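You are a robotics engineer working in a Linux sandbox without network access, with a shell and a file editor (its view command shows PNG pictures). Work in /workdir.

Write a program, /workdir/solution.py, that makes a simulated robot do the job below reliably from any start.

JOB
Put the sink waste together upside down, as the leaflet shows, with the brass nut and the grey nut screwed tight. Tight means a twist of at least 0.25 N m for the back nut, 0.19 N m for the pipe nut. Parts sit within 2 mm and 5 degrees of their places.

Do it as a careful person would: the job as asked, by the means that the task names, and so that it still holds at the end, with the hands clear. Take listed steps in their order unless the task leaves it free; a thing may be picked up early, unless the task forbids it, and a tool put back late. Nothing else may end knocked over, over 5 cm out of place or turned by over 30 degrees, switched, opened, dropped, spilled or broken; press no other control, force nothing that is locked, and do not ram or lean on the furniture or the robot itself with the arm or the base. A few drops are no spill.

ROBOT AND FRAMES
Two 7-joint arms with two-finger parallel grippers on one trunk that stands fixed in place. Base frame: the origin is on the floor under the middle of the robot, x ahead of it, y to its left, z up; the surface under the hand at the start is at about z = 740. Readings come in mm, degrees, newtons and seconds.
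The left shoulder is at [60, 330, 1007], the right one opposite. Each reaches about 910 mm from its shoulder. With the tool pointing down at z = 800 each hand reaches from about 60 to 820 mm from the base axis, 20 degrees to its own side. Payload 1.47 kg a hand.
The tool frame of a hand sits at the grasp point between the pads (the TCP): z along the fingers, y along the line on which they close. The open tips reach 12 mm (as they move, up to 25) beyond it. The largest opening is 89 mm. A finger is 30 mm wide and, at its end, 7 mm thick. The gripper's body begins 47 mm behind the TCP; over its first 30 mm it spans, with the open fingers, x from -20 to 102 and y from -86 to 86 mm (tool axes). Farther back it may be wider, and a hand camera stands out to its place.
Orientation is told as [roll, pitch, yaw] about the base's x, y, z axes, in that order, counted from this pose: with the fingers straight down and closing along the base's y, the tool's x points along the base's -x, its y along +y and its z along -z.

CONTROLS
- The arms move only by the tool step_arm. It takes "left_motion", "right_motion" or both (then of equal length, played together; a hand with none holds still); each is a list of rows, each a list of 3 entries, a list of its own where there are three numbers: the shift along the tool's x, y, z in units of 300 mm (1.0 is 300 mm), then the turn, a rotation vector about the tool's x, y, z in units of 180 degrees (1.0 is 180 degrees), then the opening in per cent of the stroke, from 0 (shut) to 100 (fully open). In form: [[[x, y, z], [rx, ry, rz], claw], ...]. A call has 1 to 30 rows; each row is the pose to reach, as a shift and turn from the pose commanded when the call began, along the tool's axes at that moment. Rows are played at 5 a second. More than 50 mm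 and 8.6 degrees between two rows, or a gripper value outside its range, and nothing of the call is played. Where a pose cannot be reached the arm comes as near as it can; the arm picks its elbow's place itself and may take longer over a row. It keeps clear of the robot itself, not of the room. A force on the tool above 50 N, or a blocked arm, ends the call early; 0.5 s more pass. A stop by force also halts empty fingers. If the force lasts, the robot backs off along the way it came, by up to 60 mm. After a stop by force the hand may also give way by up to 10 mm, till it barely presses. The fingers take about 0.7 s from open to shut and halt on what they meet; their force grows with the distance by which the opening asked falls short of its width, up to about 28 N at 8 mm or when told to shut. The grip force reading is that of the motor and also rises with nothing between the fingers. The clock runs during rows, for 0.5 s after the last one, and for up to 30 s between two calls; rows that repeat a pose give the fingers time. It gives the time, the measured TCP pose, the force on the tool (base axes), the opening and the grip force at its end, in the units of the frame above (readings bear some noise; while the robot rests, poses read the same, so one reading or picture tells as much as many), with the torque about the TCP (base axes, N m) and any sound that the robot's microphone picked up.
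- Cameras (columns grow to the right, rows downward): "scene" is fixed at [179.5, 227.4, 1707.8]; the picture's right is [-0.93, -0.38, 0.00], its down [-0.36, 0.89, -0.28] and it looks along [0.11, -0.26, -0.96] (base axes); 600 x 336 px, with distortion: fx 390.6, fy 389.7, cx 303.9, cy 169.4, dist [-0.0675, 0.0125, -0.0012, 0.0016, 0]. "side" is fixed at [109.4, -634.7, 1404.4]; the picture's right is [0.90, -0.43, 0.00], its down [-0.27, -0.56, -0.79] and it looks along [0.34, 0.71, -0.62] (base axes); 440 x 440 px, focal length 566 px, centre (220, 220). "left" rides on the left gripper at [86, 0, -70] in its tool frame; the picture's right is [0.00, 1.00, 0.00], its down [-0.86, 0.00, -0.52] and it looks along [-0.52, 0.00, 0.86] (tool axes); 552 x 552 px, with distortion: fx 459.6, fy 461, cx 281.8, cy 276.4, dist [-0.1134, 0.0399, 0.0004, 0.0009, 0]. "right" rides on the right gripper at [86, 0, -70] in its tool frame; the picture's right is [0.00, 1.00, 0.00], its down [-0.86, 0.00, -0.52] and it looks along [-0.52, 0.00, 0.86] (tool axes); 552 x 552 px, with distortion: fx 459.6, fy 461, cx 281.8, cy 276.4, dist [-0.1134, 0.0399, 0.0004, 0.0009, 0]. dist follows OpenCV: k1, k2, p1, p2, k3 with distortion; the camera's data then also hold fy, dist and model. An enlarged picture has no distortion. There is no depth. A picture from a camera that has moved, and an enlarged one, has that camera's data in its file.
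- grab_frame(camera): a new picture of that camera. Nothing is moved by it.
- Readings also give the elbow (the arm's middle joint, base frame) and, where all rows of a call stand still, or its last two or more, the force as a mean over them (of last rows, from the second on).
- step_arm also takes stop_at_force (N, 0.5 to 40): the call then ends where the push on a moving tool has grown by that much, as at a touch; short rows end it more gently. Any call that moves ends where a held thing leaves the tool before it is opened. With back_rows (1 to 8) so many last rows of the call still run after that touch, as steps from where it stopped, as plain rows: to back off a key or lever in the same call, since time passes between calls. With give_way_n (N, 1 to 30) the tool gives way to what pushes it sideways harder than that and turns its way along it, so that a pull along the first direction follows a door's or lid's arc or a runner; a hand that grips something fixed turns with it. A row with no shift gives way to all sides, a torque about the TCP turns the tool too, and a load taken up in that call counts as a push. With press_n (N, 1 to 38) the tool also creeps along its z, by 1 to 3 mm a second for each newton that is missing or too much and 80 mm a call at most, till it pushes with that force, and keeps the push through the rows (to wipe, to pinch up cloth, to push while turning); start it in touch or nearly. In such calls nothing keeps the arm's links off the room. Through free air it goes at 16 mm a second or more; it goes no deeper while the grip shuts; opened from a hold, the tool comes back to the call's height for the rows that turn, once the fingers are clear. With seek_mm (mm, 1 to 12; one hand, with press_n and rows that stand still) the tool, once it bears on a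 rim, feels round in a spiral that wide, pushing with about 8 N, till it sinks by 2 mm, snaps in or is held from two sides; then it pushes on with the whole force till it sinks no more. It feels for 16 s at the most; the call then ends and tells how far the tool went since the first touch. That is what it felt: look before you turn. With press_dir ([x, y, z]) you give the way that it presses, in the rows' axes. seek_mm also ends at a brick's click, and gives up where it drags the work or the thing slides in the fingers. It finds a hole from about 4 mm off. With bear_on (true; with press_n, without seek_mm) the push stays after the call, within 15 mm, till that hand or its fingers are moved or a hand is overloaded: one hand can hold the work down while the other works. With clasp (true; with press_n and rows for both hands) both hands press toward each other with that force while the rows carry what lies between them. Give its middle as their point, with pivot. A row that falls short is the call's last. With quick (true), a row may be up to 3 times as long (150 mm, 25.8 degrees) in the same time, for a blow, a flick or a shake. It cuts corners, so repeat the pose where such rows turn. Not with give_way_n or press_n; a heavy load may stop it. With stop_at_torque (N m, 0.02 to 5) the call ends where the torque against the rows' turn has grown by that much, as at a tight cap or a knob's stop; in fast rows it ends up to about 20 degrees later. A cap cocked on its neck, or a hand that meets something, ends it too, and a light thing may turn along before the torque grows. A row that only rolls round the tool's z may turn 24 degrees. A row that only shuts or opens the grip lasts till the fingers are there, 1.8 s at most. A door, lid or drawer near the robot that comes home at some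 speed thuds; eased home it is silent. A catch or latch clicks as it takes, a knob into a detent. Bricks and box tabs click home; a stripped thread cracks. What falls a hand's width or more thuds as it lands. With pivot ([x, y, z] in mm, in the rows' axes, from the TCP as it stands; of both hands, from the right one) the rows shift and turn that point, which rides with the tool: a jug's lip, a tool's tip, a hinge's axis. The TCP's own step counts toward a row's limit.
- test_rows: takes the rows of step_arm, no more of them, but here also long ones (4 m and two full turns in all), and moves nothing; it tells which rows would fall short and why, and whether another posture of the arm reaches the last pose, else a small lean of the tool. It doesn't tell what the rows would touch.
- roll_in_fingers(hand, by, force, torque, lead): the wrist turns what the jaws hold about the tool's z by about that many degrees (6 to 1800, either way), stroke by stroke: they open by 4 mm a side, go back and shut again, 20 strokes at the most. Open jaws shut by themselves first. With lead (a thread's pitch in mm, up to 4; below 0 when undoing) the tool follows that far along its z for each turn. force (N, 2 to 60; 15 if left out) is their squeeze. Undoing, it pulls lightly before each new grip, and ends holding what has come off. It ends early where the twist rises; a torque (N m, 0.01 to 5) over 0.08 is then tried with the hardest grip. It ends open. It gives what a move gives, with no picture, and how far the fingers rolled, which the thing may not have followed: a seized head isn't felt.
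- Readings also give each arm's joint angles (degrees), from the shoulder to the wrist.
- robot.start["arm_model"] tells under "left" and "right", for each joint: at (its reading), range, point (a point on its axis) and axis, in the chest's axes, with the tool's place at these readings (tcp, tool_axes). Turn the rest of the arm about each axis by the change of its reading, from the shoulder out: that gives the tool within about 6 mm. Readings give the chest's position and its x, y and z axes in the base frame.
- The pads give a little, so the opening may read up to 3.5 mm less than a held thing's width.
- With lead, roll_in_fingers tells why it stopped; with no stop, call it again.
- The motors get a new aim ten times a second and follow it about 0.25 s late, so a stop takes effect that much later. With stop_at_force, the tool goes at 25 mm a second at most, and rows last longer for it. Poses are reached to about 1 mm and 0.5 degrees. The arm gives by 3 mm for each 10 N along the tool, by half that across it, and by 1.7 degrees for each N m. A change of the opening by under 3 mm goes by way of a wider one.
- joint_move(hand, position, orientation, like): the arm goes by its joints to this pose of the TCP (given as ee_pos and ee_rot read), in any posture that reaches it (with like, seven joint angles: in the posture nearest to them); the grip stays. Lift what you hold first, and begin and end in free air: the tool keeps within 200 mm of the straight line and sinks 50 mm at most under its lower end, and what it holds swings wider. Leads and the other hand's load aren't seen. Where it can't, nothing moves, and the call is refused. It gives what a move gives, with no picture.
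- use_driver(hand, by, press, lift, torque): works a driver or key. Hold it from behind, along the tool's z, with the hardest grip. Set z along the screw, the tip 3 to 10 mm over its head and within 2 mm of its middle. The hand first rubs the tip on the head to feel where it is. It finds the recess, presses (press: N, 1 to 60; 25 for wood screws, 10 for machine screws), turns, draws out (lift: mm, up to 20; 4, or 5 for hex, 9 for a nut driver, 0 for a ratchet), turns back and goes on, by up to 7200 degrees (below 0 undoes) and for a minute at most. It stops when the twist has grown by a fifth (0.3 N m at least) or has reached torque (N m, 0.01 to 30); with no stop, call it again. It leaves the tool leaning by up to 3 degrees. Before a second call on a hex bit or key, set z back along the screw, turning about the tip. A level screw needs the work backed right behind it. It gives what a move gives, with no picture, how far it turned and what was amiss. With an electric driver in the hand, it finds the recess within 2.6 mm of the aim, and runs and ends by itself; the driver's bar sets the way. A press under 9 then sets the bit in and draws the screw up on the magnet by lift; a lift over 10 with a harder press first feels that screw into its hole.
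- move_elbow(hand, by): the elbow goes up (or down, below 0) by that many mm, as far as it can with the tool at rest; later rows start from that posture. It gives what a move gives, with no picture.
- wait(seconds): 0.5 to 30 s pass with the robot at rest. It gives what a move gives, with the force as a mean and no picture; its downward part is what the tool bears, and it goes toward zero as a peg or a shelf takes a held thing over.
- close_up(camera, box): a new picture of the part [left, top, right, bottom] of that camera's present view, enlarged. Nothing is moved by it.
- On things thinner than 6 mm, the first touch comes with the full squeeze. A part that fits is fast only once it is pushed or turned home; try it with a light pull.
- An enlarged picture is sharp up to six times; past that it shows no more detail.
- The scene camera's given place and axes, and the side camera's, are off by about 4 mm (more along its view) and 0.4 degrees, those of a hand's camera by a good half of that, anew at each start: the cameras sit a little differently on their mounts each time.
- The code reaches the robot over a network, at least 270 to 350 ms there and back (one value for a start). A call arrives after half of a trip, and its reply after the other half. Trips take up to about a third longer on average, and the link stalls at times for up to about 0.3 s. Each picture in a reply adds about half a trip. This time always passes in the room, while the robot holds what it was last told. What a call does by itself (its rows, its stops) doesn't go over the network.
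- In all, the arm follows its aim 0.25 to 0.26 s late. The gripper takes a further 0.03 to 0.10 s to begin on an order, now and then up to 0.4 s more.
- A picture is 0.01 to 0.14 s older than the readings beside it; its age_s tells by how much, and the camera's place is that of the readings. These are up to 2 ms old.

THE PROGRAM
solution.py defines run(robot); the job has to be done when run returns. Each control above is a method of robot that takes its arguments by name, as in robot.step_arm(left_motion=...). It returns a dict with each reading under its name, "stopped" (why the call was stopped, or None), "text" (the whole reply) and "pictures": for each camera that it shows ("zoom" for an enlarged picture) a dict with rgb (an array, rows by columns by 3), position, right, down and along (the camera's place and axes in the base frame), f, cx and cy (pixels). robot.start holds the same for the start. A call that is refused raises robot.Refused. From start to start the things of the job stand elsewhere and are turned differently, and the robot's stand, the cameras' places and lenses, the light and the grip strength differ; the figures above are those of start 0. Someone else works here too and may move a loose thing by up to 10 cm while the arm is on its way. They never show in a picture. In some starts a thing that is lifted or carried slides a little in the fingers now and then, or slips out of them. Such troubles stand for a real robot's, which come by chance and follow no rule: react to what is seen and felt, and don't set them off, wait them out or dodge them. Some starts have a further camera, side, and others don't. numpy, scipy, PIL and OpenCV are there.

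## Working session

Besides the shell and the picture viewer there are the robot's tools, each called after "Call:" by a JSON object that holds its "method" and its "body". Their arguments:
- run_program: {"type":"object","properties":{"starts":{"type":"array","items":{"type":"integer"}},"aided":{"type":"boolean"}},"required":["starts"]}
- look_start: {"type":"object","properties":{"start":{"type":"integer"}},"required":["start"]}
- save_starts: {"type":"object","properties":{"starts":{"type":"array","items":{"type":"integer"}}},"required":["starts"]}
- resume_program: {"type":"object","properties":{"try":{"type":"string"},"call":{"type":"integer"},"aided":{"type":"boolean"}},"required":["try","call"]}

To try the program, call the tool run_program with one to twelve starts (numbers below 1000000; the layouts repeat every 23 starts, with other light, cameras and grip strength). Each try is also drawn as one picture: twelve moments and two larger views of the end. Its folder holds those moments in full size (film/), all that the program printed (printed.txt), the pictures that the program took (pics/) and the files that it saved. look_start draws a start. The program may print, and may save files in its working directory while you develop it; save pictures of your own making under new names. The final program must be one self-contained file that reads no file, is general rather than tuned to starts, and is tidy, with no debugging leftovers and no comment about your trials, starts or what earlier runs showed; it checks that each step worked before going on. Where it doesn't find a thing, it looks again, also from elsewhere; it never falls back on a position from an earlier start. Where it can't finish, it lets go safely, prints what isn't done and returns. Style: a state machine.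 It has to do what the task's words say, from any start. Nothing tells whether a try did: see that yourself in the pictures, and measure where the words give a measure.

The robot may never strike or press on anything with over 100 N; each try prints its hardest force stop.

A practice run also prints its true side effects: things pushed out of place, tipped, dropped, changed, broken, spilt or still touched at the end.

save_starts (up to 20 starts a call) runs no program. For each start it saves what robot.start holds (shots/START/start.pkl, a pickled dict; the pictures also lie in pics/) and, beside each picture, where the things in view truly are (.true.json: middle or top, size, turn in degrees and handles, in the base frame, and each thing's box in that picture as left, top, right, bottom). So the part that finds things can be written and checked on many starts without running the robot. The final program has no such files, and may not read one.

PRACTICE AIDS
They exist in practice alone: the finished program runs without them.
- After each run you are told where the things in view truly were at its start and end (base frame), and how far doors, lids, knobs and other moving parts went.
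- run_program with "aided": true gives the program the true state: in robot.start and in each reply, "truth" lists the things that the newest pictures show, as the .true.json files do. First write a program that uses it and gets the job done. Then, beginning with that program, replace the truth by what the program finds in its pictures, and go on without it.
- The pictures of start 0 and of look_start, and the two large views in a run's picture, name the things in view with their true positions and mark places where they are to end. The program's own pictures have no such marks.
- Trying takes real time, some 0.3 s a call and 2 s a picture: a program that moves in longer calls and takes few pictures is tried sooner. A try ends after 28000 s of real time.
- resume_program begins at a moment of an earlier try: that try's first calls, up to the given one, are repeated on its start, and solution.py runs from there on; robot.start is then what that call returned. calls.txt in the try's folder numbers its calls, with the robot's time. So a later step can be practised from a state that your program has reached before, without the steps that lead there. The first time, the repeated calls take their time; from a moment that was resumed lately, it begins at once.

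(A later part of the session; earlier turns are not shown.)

```bash
cd /workdir; awk '/STATE reach_nut/{f=1} f{print} /STATE approach collar/{if(f) exit}' runs/027_start75/printed.txt | sed -E "s/ q \[[^]]*\]//" | cut -c1-220 | head -130
```

```text
STATE reach_nut back nut t267.5 cpu91
      r step_4 t270.8 [393.5, 41.6, 914.4] [0.0, -0.1, 179.8] F [-0.45, -0.14, -0.06] T [0.01, 0.02, 0.03] g 89.1 0.0   
      r joint0 t275.0 [379.7, 40.3, 913.0] [0.1, 0.0, -19.9] F [0.2, 0.2, -0.2] T [0.0, 0.01, -0.01] g 89.1 0.0   
      r step_5 t277.0 [379.8, 39.6, 863.6] [0.0, 0.0, -20.0] F [0.5, 0.0, -0.1] T [-0.03, 0.01, 0.01] g 78.1 0.0   
      r step_2 t278.9 [380.2, 39.8, 844.7] [0.0, 0.0, -20.0] F [-0.7, -0.4, -0.1] T [-0.01, 0.01, 0.04] g 78.1 0.2   _force=10.00
    SEE v47 sink waste 0.72 [379.4  39.8 771.6] tilt 0.0 err [-0.6 -0.2  0.6] tilt 0
      r step_4 t281.3 [379.2, 39.8, 829.1] [0.0, 0.0, -20.0] F [0.3, 0.6, -0.2] T [-0.01, 0.0, -0.02] g 78.1 0.0   
      r step_9 t284.0 [379.3, 40.1, 794.1] [0.0, 0.0, -20.0] F [0.1, -0.3, -0.4] T [-0.05, -0.02, 0.0] g 78.1 0.1   _force=6.00
      r step_3 t285.8 [379.8, 40.5, 794.0] [0.2, -0.2, -20.0] F [-2.8, -3.4, 13.6] T [-0.11, 0.1, 0.0] g 61.5 28.2   
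STATE screw back nut t285.8 cpu91
      r step_29 t292.5 [380.5, 39.8, 791.4] [-0.1, 0.0, 100.2] F [-1.5, -2.8, 9.1] T [-0.12, 0.05, 0.07] g 61.1 27.2   torque=0.10
      r step_23 t298.5 [380.1, 40.5, 792.6] [0.0, -0.2, -19.8] F [-3.3, -3.5, 14.5] T [-0.13, 0.04, -0.02] g 62.1 27.9   
      r step_29 t305.2 [380.4, 40.1, 790.2] [-0.2, 0.0, 100.2] F [-1.1, -1.8, 10.2] T [0.01, 0.09, 0.1] g 62.1 28.5   torque=0.10
      r step_23 t311.2 [379.9, 40.5, 791.1] [0.0, -0.2, -20.1] F [-4.3, -4.4, 14.5] T [-0.18, 0.1, -0.06] g 61.5 28.3   
      r step_29 t317.9 [381.7, 42.4, 788.5] [0.0, -0.1, 100.0] F [1.3, 2.2, 6.3] T [-0.12, 0.17, 0.04] g 61.2 26.8   torque=0.10
      r step_24 t324.0 [380.8, 41.0, 789.8] [0.0, -0.2, -20.0] F [-2.3, -3.7, 14.4] T [-0.1, 0.08, 0.01] g 61.7 28.1   
      r step_29 t330.7 [380.6, 41.0, 786.8] [-0.2, -0.3, 100.4] F [-1.9, -0.3, 8.6] T [-0.09, 0.13, 0.04] g 61.7 27.3   torque=0.10
      r step_23 t336.8 [379.8, 40.8, 787.6] [0.1, -0.1, -19.8] F [-3.5, -4.4, 13.0] T [-0.18, 0.12, 0.04] g 61.8 28.3   
      r step_29 t343.5 [380.2, 41.3, 785.2] [-0.1, -0.1, 99.9] F [-4.2, -3.1, 12.8] T [-0.04, 0.01, 0.05] g 61.8 27.5   torque=0.10
      r step_24 t349.8 [380.8, 40.7, 785.9] [0.0, -0.2, -20.0] F [-3.1, -4.1, 12.9] T [-0.15, 0.08, 0.0] g 61.0 27.8   
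      r step_29 t356.6 [382.1, 41.4, 784.0] [0.0, 0.0, 100.1] F [3.2, 0.7, 8.6] T [-0.12, 0.13, 0.04] g 61.0 27.2   torque=0.10
      r step_23 t362.6 [380.1, 40.8, 785.6] [0.0, 0.1, -19.9] F [-3.1, -4.1, 13.9] T [-0.09, 0.1, 0.03] g 61.5 27.8   
      r step_29 t364.4 [380.5, 41.6, 783.8] [0.2, 0.1, -45.5] F [-0.5, 0.9, -0.1] T [-0.05, 0.03, -0.07] g 61.5 27.5 STOP4 TORQUE  torque=0.10
      r step_10 t368.0 [380.9, 41.8, 784.1] [0.2, -0.4, -19.8] F [-0.7, -1.4, 10.1] T [-0.01, 0.01, 0.16] g 60.7 27.4   
STATE tighten back nut t368.0 cpu92
    REL start back nut (-98.0, [383.0, 41.0, 767.0]) -115.0 rel -17.0
      r step_19 t371.6 [385.3, 45.1, 783.8] [0.0, -0.5, -26.9] F [-1.3, -2.5, 3.0] T [0.1, 0.04, 0.03] g 60.7 28.2 STOP9 TORQUE  ress_n=34.00 torque=0.33
    REL factor 1.3 reached True back nut (-105.0, [387.0, 44.0, 767.0]) -121.0 rel -16.0
      r step_11 t376.0 [394.3, 48.7, 783.7] [0.2, -0.7, -41.3] F [1.8, -1.7, 32.6] T [-0.71, 0.59, 0.39] g 60.7 28.2   ress_n=34.00 torque=0.40
      r step_3 t377.4 [390.5, 45.8, 783.7] [0.3, -0.7, -41.9] F [3.1, 2.0, 8.5] T [-0.23, 0.23, 0.02] g 60.7 27.3   
    REL factor 1.6 reached False back nut (-120.0, [392.0, 45.0, 768.0]) -134.0 rel -14.0
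      r step_3 t380.1 [391.0, 45.4, 783.6] [0.1, -0.6, -41.8] F [-0.35, 0.19, 0.2] T [-0.01, -0.03, 0.01] g 77.8 0.1   
STATE check back nut t380.1 cpu92
      r step_9 t383.2 [365.7, 42.0, 862.3] [-0.2, 0.3, -30.2] F [-0.2, -0.2, -0.05] T [0.01, -0.01, -0.04] g 88.2 0.0   
      r step_3 t384.6 [368.2, 45.8, 867.8] [-0.2, 0.3, -30.2] F [0.09, -0.31, 0.14] T [-0.01, -0.02, -0.02] g 88.2 0.1   
STATE check_nut back nut t384.6 cpu92
    SEE v48 back nut 0.21 [382.8  42.1 763.5] tilt 0.0 err [-8.2 -1.9 -3.5] tilt 0
    SEE v48 back nut 0.42 [390.2  39.4 765. ] tilt 0.0 err [-0.8 -4.6 -2. ] tilt 0
    SEE v48 back nut 0.48 [387.8  44.7 774.3] tilt 0.0 err [-3.2  0.7  7.3] tilt 0
    SEE v48 back nut 0.00 None None 
    SEE v48 back nut 0.00 None None 
    SEE v48 back nut 0.00 None None 
    SEE v48 back nut 0.20 [385.7  36.3 765.5] tilt 0.0 err [-5.3 -7.7 -1.5] tilt 0
STATE reach_nut back nut t384.6 cpu94
      r step_6 t390.5 [387.2, 45.0, 841.9] [-0.3, 0.3, -20.2] F [-0.05, -0.17, 0.08] T [0.0, 0.01, 0.02] g 77.4 0.0   
    SEE v49 sink waste 0.72 [391.1  44.4 771.3] tilt 0.0 err [0.1 0.4 0.3] tilt 0
      r step_4 t392.8 [391.7, 44.8, 828.5] [0.3, 0.0, -19.7] F [-0.2, 0.1, -0.4] T [0.01, -0.01, -0.01] g 77.4 0.0   
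      r step_10 t395.6 [389.6, 44.7, 791.5] [-0.1, -0.2, -20.1] F [0.3, -0.5, 0.6] T [0.01, 0.01, -0.01] g 77.4 0.1   _force=6.00
      r step_3 t397.3 [391.4, 46.9, 791.4] [0.0, 0.1, -20.2] F [-1.5, -2.4, 12.3] T [0.03, -0.1, 0.05] g 60.5 27.7   
STATE screw back nut t397.3 cpu95
      r step_29 t398.5 [391.9, 46.6, 790.9] [0.2, 0.1, -22.1] F [0.2, -0.2, -0.7] T [-0.01, 0.02, 0.01] g 60.5 28.1 STOP2 TORQUE  torque=0.10
      r step_9 t401.6 [391.2, 45.6, 793.3] [-0.3, -0.3, -20.4] F [-1.8, -3.9, 14.5] T [-0.2, 0.09, -0.02] g 60.5 28.4   
STATE tighten back nut t401.6 cpu95
    REL start back nut (-123.0, [392.0, 45.0, 767.0]) -137.0 rel -14.0
      r step_19 t404.6 [396.0, 49.3, 783.9] [0.0, -0.3, -25.8] F [-0.4, -2.0, 1.6] T [0.09, -0.06, -0.03] g 60.5 27.5 STOP8 TORQUE  ress_n=34.00 torque=0.33
    REL factor 1.3 reached True back nut (-127.0, [397.0, 49.0, 767.0]) -141.0 rel -14.0
      r step_11 t409.0 [404.4, 53.6, 783.9] [0.1, -0.4, -37.5] F [0.1, 0.0, -0.4] T [-0.02, 0.04, 0.02] g 60.5 28.1 STOP11 TORQUE  ress_n=34.00 torque=0.40
    REL factor 1.6 reached True back nut (-139.0, [405.0, 53.0, 767.0]) -152.0 rel -13.0
      r step_3 t411.3 [404.5, 53.7, 783.9] [0.1, -0.4, -37.5] F [0.15, -0.01, 0.22] T [0.04, 0.01, 0.03] g 77.8 0.1   
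STATE check back nut t411.3 cpu95
      r step_9 t414.4 [380.3, 51.5, 868.9] [0.1, 0.0, -29.8] F [-0.64, -0.25, 0.24] T [0.03, -0.03, 0.02] g 88.8 0.1   
STATE check_nut back nut t414.4 cpu95
    SEE v50 back nut 0.00 None None 
    SEE v50 back nut 0.25 [398.9  47.8 773.7] tilt 0.0 err [-6.1 -5.2  6.7] tilt 0
    SEE v50 back nut 0.29 [398.1  52.2 769.6] tilt 0.0 err [-6.9 -0.8  2.6] tilt 0
    SEE v50 back nut 0.00 None None 
    SEE v50 back nut 0.00 None None 
    SEE v50 back nut 0.00 None None 
    SEE v50 back nut 0.12 [396.2  39.9 767. ] tilt 0.0 err [ -8.8 -13.1  -0. ] tilt 0
Setback: the back nut is not to be seen on the stack
STATE recover back nut t414.4 cpu97
STATE find_stack back nut t414.4 cpu97
      r step_5 t419.1 [419.6, 28.6, 972.4] [0.2, 31.1, -29.9] F [0.8, 0.6, -1.0] T [0.0, -0.01, -0.01] g 88.8 0.1   
    SEE v52 back nut 0.00 None None 
    SEE v52 back nut 0.25 [401.   47.  761.7] tilt 0.0 err [-4.  -6.  -5.3] tilt 0
    SEE v52 back nut 0.25 [398.   51.7 763.7] tilt 0.0 err [-7.  -1.3 -3.3] tilt 0
    SEE v52 back nut 0.00 None None 
    SEE v52 back nut 0.00 None None 
    SEE v52 back nut 0.00 None None 
    SEE v52 back nut 0.00 None None 
    SEE v53 back nut 0.80 [405.   53.3 770.2] tilt 0.0 err [-0.   0.3  3.2] tilt 0
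STATE check back nut t419.1 cpu101
      r step_5 t425.8 [393.7, 59.1, 868.8] [0.1, 0.2, -30.0] F [0.2, -0.7, -0.7] T [0.02, 0.01, 0.0] g 88.8 0.1   
STATE check_nut back nut t425.8 cpu101
    SEE v54 back nut 0.76 [404.4  53.5 768.9] tilt 0.0 err [-0.6  0.5  1.9] tilt 0
STATE reach_nut back nut t425.8 cpu101
      r step_7 t430.2 [404.3, 53.6, 836.6] [0.1, -0.3, -10.0] F [-0.3, -0.19, 0.01] T [0.01, 0.02, 0.0] g 78.1 0.0   
    SEE v55 sink waste 0.72 [404.9  53.4 771.3] tilt 0.0 err [-0.1  0.4  0.3] tilt 0
      r step_4 t432.7 [405.4, 52.9, 822.4] [-0.1, 0.2, -10.0] F [0.4, -0.4, 0.2] T [0.01, 0.0, 0.0] g 78.1 0.0   
      r step_10 t435.6 [404.7, 53.9, 786.6] [-0.1, 0.2, -10.0] F [0.4, 0.6, 0.2] T [0.01, 0.01, 0.02] g 78.1 0.1   _force=6.00
      r step_3 t437.4 [405.9, 55.2, 786.4] [0.1, -0.1, -10.1] F [-3.3, -3.0, 13.2] T [-0.13, 0.03, -0.09] g 61.5 27.8   
STATE screw back nut t437.4 cpu102
      r step_29 t439.0 [406.3, 56.0, 784.3] [0.5, 0.0, -18.1] F [0.5, 0.4, -0.2] T [0.07, 0.1, -0.03] g 60.9 25.7 STOP3 TORQUE  torque=0.10
      r step_9 t442.0 [406.2, 54.2, 786.8] [0.1, -0.4, -10.3] F [-2.8, -3.8, 11.5] T [-0.15, 0.1, -0.04] g 61.9 27.9   
STATE tighten back nut t442.0 cpu102
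    REL start back nut (-142.0, [407.0, 54.0, 767.0]) -155.0 rel -13.0
      r step_19 t445.4 [412.9, 57.9, 783.4] [0.1, -0.8, -19.4] F [-0.1, 0.3, 1.3] T [-0.12, 0.02, 0.0] g 61.5 27.9 STOP9 TORQUE  ress_n=34.00 torque=0.33
    REL factor 1.3 reached True back nut (-151.0, [413.0, 58.0, 767.0]) -164.0 rel -13.0
      r step_11 t450.1 [423.1, 62.2, 783.3] [0.3, -1.2, -33.8] F [1.4, -2.7, 34.2] T [-0.7, 0.49, 0.35] g 62.0 27.8   ress_n=34.00 torque=0.40
      r step_4 t451.8 [417.3, 58.5, 783.6] [0.3, -1.0, -34.4] F [2.7, 0.8, 8.0] T [-0.22, 0.23, 0.01] g 61.6 27.9   
    REL factor 1.6 reached False back nut (-165.0, [418.0, 58.0, 767.0]) -178.0 rel -13.0
      r step_3 t454.9 [417.1, 58.3, 783.6] [0.1, -0.9, -34.4] F [0.19, -0.18, -0.02] T [-0.01, 0.0, 0.0] g 78.3 0.0   
STATE check back nut t454.9 cpu102
      r step_9 t457.9 [391.1, 55.7, 861.8] [0.0, 0.2, -30.0] F [-0.38, -0.13, 0.12] T [0.0, 0.0, 0.02] g 88.9 0.0   
      r step_3 t459.4 [394.5, 60.2, 868.6] [0.0, 0.2, -30.0] F [0.09, 0.09, 0.17] T [-0.01, -0.02, 0.01] g 88.9 0.1   
STATE check_nut back nut t459.4 cpu102
    SEE v56 back nut 0.17 [408.2  55.4 766.7] tilt 0.0 err [-8.8 -2.6 -0.3] tilt 0
    SEE v56 back nut 0.38 [415.3  53.4 767.8] tilt 0.0 err [-1.7 -4.6  0.8] tilt 0
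    SEE v56 back nut 0.44 [412.1  58.7 765. ] tilt 0.0 err [-4.9  0.7 -2. ] tilt 0
    SEE v56 back nut 0.00 None None 
    SEE v56 back nut 0.00 None None 
    SEE v56 back nut 0.00 None None 
    SEE v56 back nut 0.19 [409.8  49.7 772. ] tilt 0.0 err [-7.2 -8.3  5. ] tilt 0
STATE approach collar seal t459.4 cpu105
```

```bash
cd /workdir; cat src/b_model.py | sed -n 1,205p
```

```text
# ---------------------------------------------------------------- the parts

class Part:
    """A round part, given by its section: (radius, height) corners, anticlockwise.

    colour is the middle and the spread of (log red/green, log blue/green, log brightness).
    width is what the pads take, and grips are heights of the fingertips above the foot, the best first.
    seat is the height of its foot above that of the waste in the finished stack, and drop how far
    above its place it is let go, at least and at most. faint are the corners that show as no edge.
    """

    def __init__(self, name, section, colour, width, grips, seat, drop=(0, 2), faint=()):
        self.name, self.width, self.grips, self.seat, self.drop = name, width, grips, seat, drop
        self.opening = width + 16
        self.gaps = width, self.opening
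        self.section = np.array(section, float)
        self.colour = np.array(colour, float)
        self.radius, self.height = self.section.max(0)
        self.shoulders = np.array([c for c in self.section if (self.section >= c).all(1).sum() == 1])
        self.rims = np.delete(self.section, list(faint), 0)
        self.faces = [(a, b) for a, b in zip(self.section, np.roll(self.section, -1, 0))
                      if np.linalg.norm(b - a) > 1.75]
        mask = np.zeros((int(self.height * 10) + 21, int(self.radius * 10) + 21), np.uint8)
        cv2.fillPoly(mask, [np.round(self.section * 10 + [0, 10]).astype(np.int32)], 1)
        self.solid = cv2.erode(mask, np.ones((5, 5), np.uint8)) > 0
        self.skin, self.normals = self.surface()
        self.sketches = {}

    def middle(self, pose):
        return pose.p + pose.z * self.height / 2

    def top(self, pose):
        return pose.p + pose.z * self.height

    def centred(self, middle, axis):
        return Pose.along(middle - axis * self.height / 2, axis)

    def lowest(self, pose):
        """The height of the part's lowest point."""
        r, z = self.section.T
        return pose.p[2] + (z * pose.z[2] - r * np.hypot(*pose.z[:2])).min()

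    def highest(self, pose):
        r, z = self.section.T
        return pose.p[2] + (z * pose.z[2] + r * np.hypot(*pose.z[:2])).max()

    def points(self, pose):
        return pose.to_world(self.skin)

    def distance(self, pose, points):
        """How near the points come to the part, taken as solid."""
        x, y, z = pose.to_local(points).T
        r, top = self.shoulders.T[:, :, None]
        return np.maximum(np.maximum(np.hypot(x, y) - r, z - top), -z).min()

    def grip(self, height, yaw, pitch):
        """The tool's pose, in the part's frame, when it holds the part."""
        axes, depth = tool_axes(yaw, pitch), 10 * abs(np.sin(np.radians(pitch)))
        touch = UP * (height + depth * np.cos(np.radians(pitch)))
        return Pose(touch - axes[:, 2] * (tip_reach(self.width) - depth), axes)

    def hides(self, points, eye):
        """Which points the part hides from the eye (all in the part's own frame)."""
        bound = np.hypot(self.radius, self.height / 2)
        ray, to_middle = unit(eye - points), UP * self.height / 2 - points
        ahead = (to_middle * ray).sum(1)
        near = ((to_middle ** 2).sum(1) - ahead ** 2 < bound ** 2) & (ahead > -bound)
        start = points[near] + ray[near] * np.maximum(ahead[near] - bound, 0)[:, None]
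        reach = np.r_[np.arange(0.4, 4, 0.4), np.arange(4, 2 * bound, 1.2)].astype(np.float32)
        x, y, z = np.float32(start.T[:, :, None]) + np.float32(ray[near].T[:, :, None]) * reach
        i = np.clip(z * 10 + 10.5, 0, self.solid.shape[0] - 1).astype(int)
        j = np.minimum(np.sqrt(x * x + y * y) * 10 + 0.5, self.solid.shape[1] - 1).astype(int)
        near[near] = self.solid[i, j].any(1)
        return near

    def edges(self, eye):
        """Points and tangents of the rims and outlines that an eye in the xz plane sees."""
        points, tangents = [], []
        for r, z in self.rims:
            t = np.linspace(0, 2 * np.pi, int(np.pi * r), endpoint=False) + z
            points.append(np.c_[r * np.cos(t), r * np.sin(t), z + 0 * t])
            tangents.append(np.c_[-np.sin(t), np.cos(t), 0 * t])
        for a, b in self.faces:
            dr, dz = unit(b - a)
            cosine = (dz * a[0] + dr * (eye[2] - a[1])) / (dz * eye[0] + 1e-6)
            if dz > 0.8 and abs(cosine) < 0.9:
                r, z = np.linspace(a, b, int(b[1] - a[1]) + 3)[1:-1].T
                for t in np.arccos(cosine) * np.array([-1, 1]):
                    points.append(np.c_[r * np.cos(t), r * np.sin(t), z])
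                    tangents.append(np.tile([dr * np.cos(t), dr * np.sin(t), dz], (len(r), 1)))
        points, tangents = np.vstack(points), np.vstack(tangents)
        seen = ~self.hides(points, eye)
        return points[seen], tangents[seen]

    def surface(self):
        """Points spread over the part's faces, with their normals."""
        points, normals = [], []
        for a, b in self.faces:
            dr, dz = unit(b - a)
            count = int(np.linalg.norm(b - a) / 4) + 1
            for r, z in a + (b - a) * (np.arange(count)[:, None] + 0.5) / count:
                t = np.linspace(0, 2 * np.pi, int(np.pi * r / 2), endpoint=False) + z
                points.append(np.c_[r * np.cos(t), r * np.sin(t), z + 0 * t])
                normals.append(np.c_[dz * np.cos(t), dz * np.sin(t), 0 * t - dr])
        return np.vstack(points), np.vstack(normals)

    def sketch(self, pose, eye):
        """Edge points, their tangents and points on the faces, as the eye sees the part."""
        towards = eye - self.middle(pose)
        slant, distance = 2 * round(angle_between(pose.z, towards) / 2), 1.2 ** round(math.log(math.hypot(*towards), 1.2))
        if (slant, distance) not in self.sketches:
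            eye = turn([0, slant, 0]) @ UP * distance + UP * self.height / 2
            faces = self.skin[(unit(eye - self.skin) * self.normals).sum(1) > 0.3]
            self.sketches[slant, distance] = *self.edges(eye), spread(faces[~self.hides(faces, eye)], 120)
        side = cross(pose.z, towards + 1e-3 * pose.R[:, 0])
        axes = np.array([cross(side, pose.z), side, pose.z * math.hypot(*side)]) / math.hypot(*side)
        points, tangents, faces = self.sketches[slant, distance]
        return pose.p + points @ axes, tangents @ axes, pose.p + faces @ axes


def washer(thickness):
    return [(26.4, 0), (33.5, 0), (34, .5), (34, thickness - .5), (33.5, thickness), (26.4, thickness),
            (25.6, thickness - .8), (25.6, .8)]


CHROME = (-0.02, 0.09, 4.8), (0.15, 0.13, 0.8)
BLACK = (-0.04, 0.12, 4.05), (0.1, 0.1, 0.5)
RED = (0.69, -0.13, 5.1), (0.15, 0.15, 0.5)
BRASS = (0.22, -0.8, 4.7), (0.15, 0.3, 0.8)
BLUE = (-0.6, 0.6, 5.0), (0.2, 0.15, 0.7)
WHITE = (-0.04, 0.07, 5.15), (0.12, 0.12, 0.6)
GREY = (-0.08, 0.15, 4.75), (0.13, 0.12, 0.55)
GREEN = (-0.75, -0.29, 4.6), (0.25, 0.16, 0.7)

WASTE = Part('sink waste', [
    (20, 0), (36.5, 0), (37, .5), (37, 2.5), (36.5, 3), (24.5, 3), (24.5, 12), (25, 12), (25, 25.2), (24.2, 26),
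    (20.3, 26), (20.3, 34), (21, 34), (21, 45.2), (20.15, 46), (17.15, 46), (16.25, 45.1), (16.25, 26), (20, 26)],
    CHROME, width=50, grips=(12,), seat=0, faint=(0, 1, 6, 7, 11, 12, 18))
RUBBER = Part('rubber washer', washer(5), BLACK, width=68, grips=(-2, 0, 1.3), seat=3, drop=(3, 10))
FIBRE = Part('fibre washer', washer(4), RED, width=68, grips=(-2, 0, 1.3), seat=8, drop=(3, 10))
BACK_NUT = Part('back nut', [
    (26.4, 0), (33.5, 0), (34, .5), (34, 2), (33.5, 2.5), (30.5, 2.5), (30.5, 14.5), (30.2, 15), (26.4, 15),
    (25.4, 14), (25.4, 1)], BRASS, width=62, grips=(5.5, 9.5), seat=12, faint=(5, 6))
SEAL = Part('collar seal', [
    (12.9, 0), (15.3, 0), (15.9, .6), (15.9, 7), (19.8, 7), (20.3, 7.5), (20.3, 14.5), (19.8, 15), (13.7, 15),
    (12.9, 14.2)], BLUE, width=40.6, grips=(8.5, 10), seat=39, drop=(0, 4))
PIPE = Part('tail pipe', [
    (10.2, 0), (11.9, 0), (12.5, .6), (12.5, 7), (20, 7), (20.3, 7.4), (20.3, 9.6), (20, 10), (16, 10), (16, 94.5),
    (15.5, 95), (13.7, 95), (13, 94.2), (13, 10), (9.5, 10), (9.5, .7)],
    WHITE, width=32, grips=(62, 48, 75, 35), seat=47.5, faint=(13, 14))
PIPE_NUT = Part('pipe nut', [
    (22.3, 0), (26.2, 0), (26.5, .5), (26.5, 25.5), (26.2, 26), (17.2, 26), (16.4, 25.2), (16.4, 23), (21.5, 23),
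    (21.5, .8)], GREY, width=53, grips=(12, 17), seat=35.2, drop=(3, 32), faint=(1, 3))
TRAP_NUT = Part('trap nut', [
    (17.2, 0), (26.2, 0), (26.5, .5), (26.5, 19.5), (26.2, 20), (22.4, 20), (21.55, 19.2), (21.55, 3), (17.2, 3),
    (16.4, 2.2), (16.4, .8)], WHITE, width=53, grips=(10, 13), seat=61.2, drop=(3, 25), faint=(1, 3))
CONE = Part('cone seal', [(17, 0), (20.3, 0), (20.9, .6), (20.9, 8), (19.05, 14), (16.25, 14), (16.25, .8)],
            GREEN, width=41.8, grips=(4, 2.5), seat=64.6, drop=(3, 25), faint=(1, 3))
PARTS = [WASTE, RUBBER, FIBRE, BACK_NUT, SEAL, PIPE, PIPE_NUT, TRAP_NUT, CONE]

# start is the height at which a nut meets its thread, twist what counts as tight. The hand takes it
# at the height grip, with a pitch that keeps the palm off the pipe, and presses it down while it
# tightens, so that the loose waste does not turn along.
Thread = namedtuple('Thread', 'start lead twist grip pitch press')
THREADS = {BACK_NUT: Thread(21, 2.4, 0.25, 5.5, 0, 34), PIPE_NUT: Thread(44, 2.3, 0.19, 12, 43, 21)}

# ---------------------------------------------------------------- the hand

FULL_GAP = 89.0
CAMERA = Pose(np.array([86.0, 0, -70]), np.array([[0, -0.855, -0.518], [1, 0, 0], [0, -0.518, 0.855]]))


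def tip_reach(gap):
    """How far the fingertips reach beyond the TCP."""
    return np.sqrt(55 ** 2 - (gap / 2 - 8) ** 2) - 30


def finger_boxes(gap):
    """Lower and upper corners, in the tool's frame, of boxes round the two fingers."""
    tip, boxes = tip_reach(gap), []
    for front, back, inner, outer in ((0, 5, 0, 9), (5, 40, 0, 14), (40, 52, 0, 26), (52, 85, 0, 42)):
        for y in (gap / 2 + np.array([inner, outer]), -gap / 2 - np.array([outer, inner])):
            boxes.append([(-15.5, y[0], tip - back), (15.5, y[1], tip - front)])
    return np.array(boxes)


def box_skin(low, high, spacing):
    """Points on the faces of a box."""
    grid = np.stack(np.meshgrid(*(np.linspace(a, b, int((b - a) / spacing) + 2) for a, b in zip(low, high))), -1)
    return grid[((grid == low) | (grid == high)).any(-1)]


HAND_BODY = np.vstack([
    box_skin((-22, -50, -60), (22, 50, -48), 12), box_skin((-26, -50, -90), (26, 50, -60), 18),
    box_skin((-52, -16, -120), (-25, 16, -84), 18), box_skin((25, -10, -135), (80, 10, -92), 20),
    box_skin((79, -14, -98), (107, 14, -68), 15),
    [heading(a) * (40 if z < 160 else 52) - UP * z for a in range(0, 360, 30) for z in range(100, 301, 25)]])


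@lru_cache(maxsize=None)
def hand_skin(*gaps):
    """Points on the wrist and the hand, with the fingers at each of the gaps, in the tool's frame."""
    return np.vstack([HAND_BODY] + [box_skin(low, high, 11) for gap in gaps for low, high in finger_boxes(gap)])
```

```bash
cd /workdir; cat src/e_room.py; cat src/a_geom.py
```

```text
# ---------------------------------------------------------------- the room

TABLE = 740.0
BOARD_HEIGHT = 8.0
BAR_HALF = np.array([46.0, 9.0])
TALLEST = BOARD_HEIGHT + PIPE.height
TRUNK = 130.0


class Room:
    """What is known of the table: the parts, the board, the bars under the washers and the leaflet."""

    def __init__(self):
        self.poses, self.stack = {}, [WASTE]
        self.board, self.bars, self.leaflet = None, [], None

    @property
    def foot(self):
        return self.poses[WASTE].p

    @property
    def table(self):
        return self.foot[2] - BOARD_HEIGHT if WASTE in self.poses else TABLE

    @property
    def ceiling(self):
        """A height that no part reaches."""
        return max([self.table + TALLEST] + [part.highest(pose) for part, pose in self.poses.items()])

    @property
    def anchor(self):
        """The part of the stack that the next part goes over or into."""
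        return [part for part in self.stack if part in (WASTE, SEAL, PIPE)][-1]

    @property
    def marker(self):
        """The part by which the stack is known."""
        return BACK_NUT if BACK_NUT in self.stack else WASTE

    @property
    def missing(self):
        return [part for part in PARTS if part not in self.stack]

    @property
    def mouth(self):
        return self.anchor.top(self.poses[self.anchor])

    def others(self, *skip):
        return [(part, pose) for part, pose in self.poses.items() if part not in skip]

    def stacked(self, *skip, shift=0):
        return [(part, self.poses[part].shifted(shift)) for part in self.stack if part not in skip]

    def landing(self, part):
        """Where a part comes to rest when it is put on the stack."""
        return Pose.along(self.foot + UP * (THREADS[part].start if part in THREADS else part.seat))

    def move_stack(self, point):
        """Notes that the stack's axis goes through this point."""
        self.poses.update(self.stacked(shift=flat(point - self.foot)))

    def floor(self, points):
        """The height of the table, the board or a bar under each point; until they are seen, of what may be there."""
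        if not self.board:
            return np.full(len(points), self.table + TALLEST)
        level = np.full(len(points), self.table)
        for top, half in [self.board] + self.bars:
            level[(np.abs(top.to_local(points)[:, :2]) < half + 2).all(1)] = top.p[2]
        return level

    def headroom(self, points):
        return (points[:, 2] - self.floor(points)).min()

    def clearance(self, points, skip=()):
        """How far the points keep from the parts and the leaflet."""
        gaps = [part.distance(pose, points) for part, pose in self.others(*skip)]
        if self.leaflet:
            gaps.append(self.leaflet.to_local(points)[:, 2].min() - 6)
        return min(gaps, default=np.inf)

    def crowding(self, tool, gaps=(FULL_GAP,), skip=()):
        """A cost for the hand being there: near things, near the trunk, or low beyond the board's ends."""
        points = tool.to_world(hand_skin(*gaps))
        headroom = self.headroom(points)
        clearance = self.clearance(points, skip) if headroom > 0.9 else 0
        if clearance < 1.5:
            return np.inf
        cost = (max(14 - clearance, 0) / 6) ** 2 + max(3 - headroom, 0) / 2 + max(TRUNK - points[:, 0].min(), 0) / 10
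        if self.board:
            beyond = np.abs(self.board.top.to_local(points)[:, 1]) - self.board.half[1] - 10
            cost += max(np.minimum(beyond, self.table + 70 - points[:, 2]).max(), 0) / 6
        return cost

    def before_leaflet(self, point, margin=-25):
        return not self.leaflet or self.leaflet.to_local(point)[2] > margin

    def possible(self, part, pose):
        """Whether a part can be there: not in the table, the air, another part or the leaflet's drawings."""
        return (-15 < part.lowest(pose) - self.table < 60 and self.before_leaflet(part.middle(pose), 8)
                and all(other.distance(there, part.points(pose)) > -5 for other, there in self.others(part)))


# ---------------------------------------------------------------- planning

HOVER = 20.0

Choice = namedtuple('Choice', 'cost arm tool joints')
NO_CHOICE = Choice(np.inf, None, None, None)


def cheapest(choices):
    return min(choices, key=lambda choice: choice.cost, default=NO_CHOICE)


def feasible(choice, task):
    if choice.cost == np.inf:
        raise Trouble(f'there is no way to {task}')
    return choice


class Planner:
    """Chooses the arm and the pose of the hand for looking, picking up, putting down and screwing.

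    doubt adds chance to the costs, so that what has failed is not tried the same way again.
    """

    def __init__(self, room):
        self.room, self.doubt, self.dice = room, 0.0, np.random.default_rng(0)

    def choice(self, arm, tool, cost):
        joints = arm.chain.posture(tool) if cost < np.inf else None
        return Choice(cost + arm.chain.strain(joints), arm, tool, joints)

    def chance(self):
        return self.doubt * self.dice.random()

    def nearest(self, choices):
        """The best choice, counting the way to it from where its arm is."""
        return cheapest(choice._replace(cost=choice.cost + choice.arm.effort(choice.joints) + self.chance())
                        for choice in choices if choice.cost < np.inf)

    def vantage(self, arms, point, pitch, distance):
        """A pose from which a camera looks at the point."""
        tools = [(arm, arm.facing(point, tool_axes(yaw, pitch), distance)) for arm in arms for yaw in range(0, 360, 30)]
        choices = (self.choice(arm, tool, self.room.crowding(tool)) for arm, tool in tools)
        return feasible(self.nearest(choices), 'look at the place')

    def lift(self, part, grip):
        """How far above its landing the part must be let go, for the hand to keep off the stack."""
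        points = (self.room.landing(part) @ grip).to_world(hand_skin(*part.gaps))
        margin = 3 if PIPE in self.room.stack else 0.9
        for lift in range(part.drop[0], part.drop[1] + 1):
            if all(other.distance(pose, points + UP * lift) > margin for other, pose in self.room.stacked()):
                return lift
        return np.inf

    def placings(self, arm, part, grip, foot, rise):
        """The ways to stand the held part upright on that foot, coming down from so much higher."""
        skip = self.room.stack + [part]
        tools = [Pose(foot, turn(UP * yaw)) @ grip for yaw in range(0, 360, 15)]
        lows = [self.choice(arm, tool, self.room.crowding(tool, part.gaps, skip)) for tool in tools]
        highs = [self.choice(arm, low.tool.shifted(UP * rise), low.cost) for low in lows]
        return [low._replace(cost=high.cost) for low, high in zip(lows, highs) if high.cost < np.inf]

    def fittings(self, arm, part, grip):
        """The ways to put the held part on the stack."""
        lift, room = self.lift(part, grip), self.room
        if lift == np.inf:
            return []
        foot = room.landing(part).p + UP * lift
        return self.placings(arm, part, grip, foot, room.mouth[2] + HOVER - foot[2])

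    def hover(self, fitting, part, grip):
        """A pose over the stack from which the camera sees the stack's mouth past the held part."""
        room, arm = self.room, fitting.arm
        above = fitting.tool.shifted(UP * (room.mouth[2] + HOVER - (fitting.tool @ grip.inverse()).p[2]))
        rim = room.mouth + np.array([heading(a) * 17 for a in range(0, 360, 15)])
        back = unit(flat(room.mouth - above.to_world(CAMERA.p)))

        def cost(shift):
            tool = above.shifted(shift)
            hidden = 1 - arm.lens.moved(tool, part.width).shows(rim, [(part, tool @ grip.inverse())]).mean()
            return 10 * max(hidden, 0.2) + np.linalg.norm(shift) / 20 + room.crowding(tool, part.gaps, room.stack) + self.chance()

        return above.shifted(min((back * out + UP * up for out in (-15, 0, 15, 30, 45) for up in (0, 20, 40)), key=cost))

    def grips(self, part):
        """The ways to close round a part with the fingers level: cost, height, pitch and the tool's pose."""
        pose = self.room.poses[part]
        pose = Pose(pose.p, pose.R @ turn(UP * azimuth(pose.R[2])))
        pitches = range(-105, 106, 15) if part is PIPE else (0, 10, -10, 20, -20, 30, -30, 45, -45)
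        for rank, height in enumerate(part.grips):
            for pitch, yaw in product(pitches, range(0, 360, 15)):
                tool = pose @ part.grip(height, yaw, pitch)
                slant = angle_between(tool.z, -UP)
                if abs(tool.R[2, 1]) > 0.14 or slant > 60:
                    continue
                if part.distance(pose, tool.to_world(hand_skin(part.opening))) > 3:
                    cost = rank / 2 + (pitch / (45 if part is PIPE else 14)) ** 2 + (slant / 50) ** 2 + 5 * abs(tool.R[2, 1])
                    yield cost + self.room.crowding(tool, part.gaps, [part]) + self.chance(), height, pitch, tool

    def pick(self, arms, part):
        """The best way to take a part; one from which it cannot go on the stack at once comes last."""
        found, fittings = NO_CHOICE, {}
        for cost, height, pitch, tool in sorted(self.grips(part), key=lambda grip: grip[0]):
            if cost >= found.cost:
                break
            for arm in arms:
                choice = self.choice(arm, tool, cost)
                if choice.cost >= found.cost or arm.chain.posture(tool.shifted(UP * 120)) is None:
                    continue
                if (arm, height, pitch) not in fittings:
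                    fittings[arm, height, pitch] = self.fittings(arm, part, part.grip(height, 0, pitch))
                onward = min([way.cost + effort(way.joints, choice.joints) for way in fittings[arm, height, pitch]] + [15])
                total = choice.cost + onward + arm.effort(choice.joints) / 2
                found = cheapest([found, choice._replace(cost=total)])
        return feasible(found, f'take the {part.name}')

    def free_spot(self, arms, arm, part, grip):
        """A way to set the held part down on the board, where both arms reach it if that can be."""
        top, half = self.room.board
        spots = [top.to_world(np.array([x, y, 0]))
                 for x in np.linspace(-1, 1, 5) * (half[0] - 40) for y in np.linspace(-1, 1, 13) * (half[1] - 40)]
        costs = []
        for spot in spots:
            rim = spot + np.array([heading(a) * (part.radius + 22) for a in range(0, 360, 15)] + [UP * 0]) + UP
            gap = self.room.clearance(rim, [part]) if self.room.floor(rim).max() <= spot[2] else 0
            reach = max(np.linalg.norm(flat(spot - other.chain.shoulder)) for other in arms)
            costs.append(reach / 50 + max(30 - gap, 0) / 10 + self.chance() if gap > 0 else np.inf)
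        for k in np.argsort(costs)[:min(12, np.isfinite(costs).sum())]:
            points = (Pose.along(spots[k]) @ grip).to_world(hand_skin(*part.gaps))
            foot = spots[k] + UP * max(spots[k][2] + 1 - points[:, 2].min(), 0)
            choice = self.nearest(way._replace(cost=way.cost + self.room.crowding(way.tool, part.gaps, [part]))
                                  for way in self.placings(arm, part, grip, foot, HOVER))
            if choice.cost < np.inf:
                return choice
        raise Trouble(f'there is no room to set the {part.name} down')

    def stroke(self, arms, nut):
        """The best start for turning a nut clockwise, and the angle through which the hand can turn from it."""
        thread, found = THREADS[nut], (NO_CHOICE, 0)
        tools = [self.room.poses[nut] @ nut.grip(thread.grip, yaw, thread.pitch) for yaw in range(360, 0, -10)]
        costs = [self.room.crowding(tool, nut.gaps, self.room.stack) for tool in tools]
        for arm in arms:
            ways = [self.choice(arm, tool, cost) for tool, cost in zip(tools, costs)] * 2
            for first in range(len(tools)):
                worst = ways[first].cost
                start = self.chance() + arm.effort(ways[first].joints) / 2 if worst < np.inf else 0
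                for count in range(1, 25):
                    before, way = ways[first + count - 1:first + count + 1]
                    worst = max(worst, way.cost)
                    if worst == np.inf or np.abs(way.joints - before.joints).max() > 30:
                        break
                    if count >= 4 and start + worst + 40 / count < found[0].cost:
                        found = ways[first]._replace(cost=start + worst + 40 / count), 10 * count
        return feasible(found[0], f'turn the {nut.name}'), found[1]

    def route(self, arm, target, skin, least, swing_over):
        """The poses above the two ends of a way between which the hand, given as points, passes everything.

        The hand keeps above the height least, and goes by its joints if it is to swing over.
        """
        room, ends = self.room, (arm.aim, target)
        lows = [end.to_world(skin)[:, 2].min() for end in ends]
        inward = 0
        for level in least + np.arange(0, 260, 15):
            start, end = (end.shifted(UP * max(level - low, 0)) for end, low in zip(ends, lows))
            toward_shoulder = unit(flat(arm.chain.shoulder - end.p))
            while swing_over and inward < 150 and arm.chain.posture(end.shifted(toward_shoulder * inward)) is None:
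                inward += 30
            end = end.shifted(toward_shoulder * inward)
            last = arm.chain.posture(end)
            if last is None:
                break
            way = [start] + start.towards(end, 15, 8)
            if swing_over:
                first = arm.chain.posture(start)
                first = arm.joints if first is None or effort(first, arm.joints) > 0.6 else first
                way = [arm.chain.forward(joints)[0] for joints in np.linspace(first, last, 12)[1:]]
            points = np.vstack([pose.to_world(skin) for pose in way])
            if min(room.headroom(points), room.clearance(points)) > (25 if swing_over else 15):
                return start, end
        raise Trouble(f'the {arm.side} arm has no clear way')
"""Puts the sink waste together upside down, in the order of the leaflet.

Lengths are in mm, angles in degrees, forces in N and torques in N m.
"""
import copy
import math
from collections import namedtuple
from functools import lru_cache, partial
from itertools import product

import cv2
import numpy as np
from scipy.spatial.transform import Rotation

# ---------------------------------------------------------------- geometry

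UP = np.array([0.0, 0.0, 1.0])
FINGERS_DOWN = np.diag([-1.0, 1.0, -1.0])


def unit(v):
    return v / np.maximum(np.linalg.norm(v, axis=-1, keepdims=True), 1e-9)


def turn(vector):
    """Matrix of a rotation vector in degrees."""
    return cv2.Rodrigues(np.radians(vector, dtype=float))[0]


def cross(a, b):
    return np.array([a[1] * b[2] - a[2] * b[1], a[2] * b[0] - a[0] * b[2], a[0] * b[1] - a[1] * b[0]])


def rotvec(matrix):
    return Rotation.from_matrix(matrix).as_rotvec(degrees=True)


def angle_between(a, b):
    return math.degrees(math.atan2(math.hypot(*cross(a, b)), a @ b))


def swing(a, b):
    """The shortest rotation that takes direction a to direction b."""
    normal = cross(a, b) + 1e-9 * cross(a, [0.6, 0.8, 0])
    return turn(normal * angle_between(a, b) / max(math.hypot(*normal), 1e-15))


def heading(degrees):
    return np.array([np.cos(np.radians(degrees)), np.sin(np.radians(degrees)), 0.0])


def azimuth(v):
    return np.degrees(np.arctan2(v[1], v[0]))


def wrap(degrees):
    return (degrees + 180) % 360 - 180


def flat(v):
    return np.array([v[0], v[1], 0.0])


def spread(items, count):
    """So many of the items, from all along the array."""
    return items[np.arange(count) * len(items) // count]


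def tool_axes(yaw, pitch=0.0):
    """Fingers down, turned by yaw; a pitch above 0 brings the camera on top."""
    return turn(UP * yaw) @ turn([0, pitch, 0]) @ FINGERS_DOWN


class Pose(namedtuple('Pose', 'p R')):
    """A place and axes. For a round part, p is the middle of its foot and z its axis."""

    @staticmethod
    def along(foot, axis=UP):
        return Pose(np.array(foot, float), swing(UP, axis))

    @property
    def z(self):
        return self.R[:, 2]

    def __matmul__(self, other):
        return Pose(self.p + self.R @ other.p, self.R @ other.R)

    def inverse(self):
        return Pose(-self.R.T @ self.p, self.R.T)

    def to_world(self, points):
        return points @ self.R.T + self.p

    def to_local(self, points):
        return (points - self.p) @ self.R

    def shifted(self, by):
        return Pose(self.p + by, self.R)

    def turned(self, vector, about):
        R = turn(vector)
        return Pose(about + R @ (self.p - about), R @ self.R)

    def towards(self, other, shift, angle):
        """The straight way to the other pose, in steps no longer than these."""
        way, spin = other.p - self.p, rotvec(other.R @ self.R.T)
        count = int(max(np.linalg.norm(way) / shift, np.linalg.norm(spin) / angle)) + 1
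        return [Pose(self.p + way * k, turn(spin * k) @ self.R) for k in np.arange(1, count + 1) / count]


IDENTITY = Pose(np.zeros(3), np.eye(3))
```

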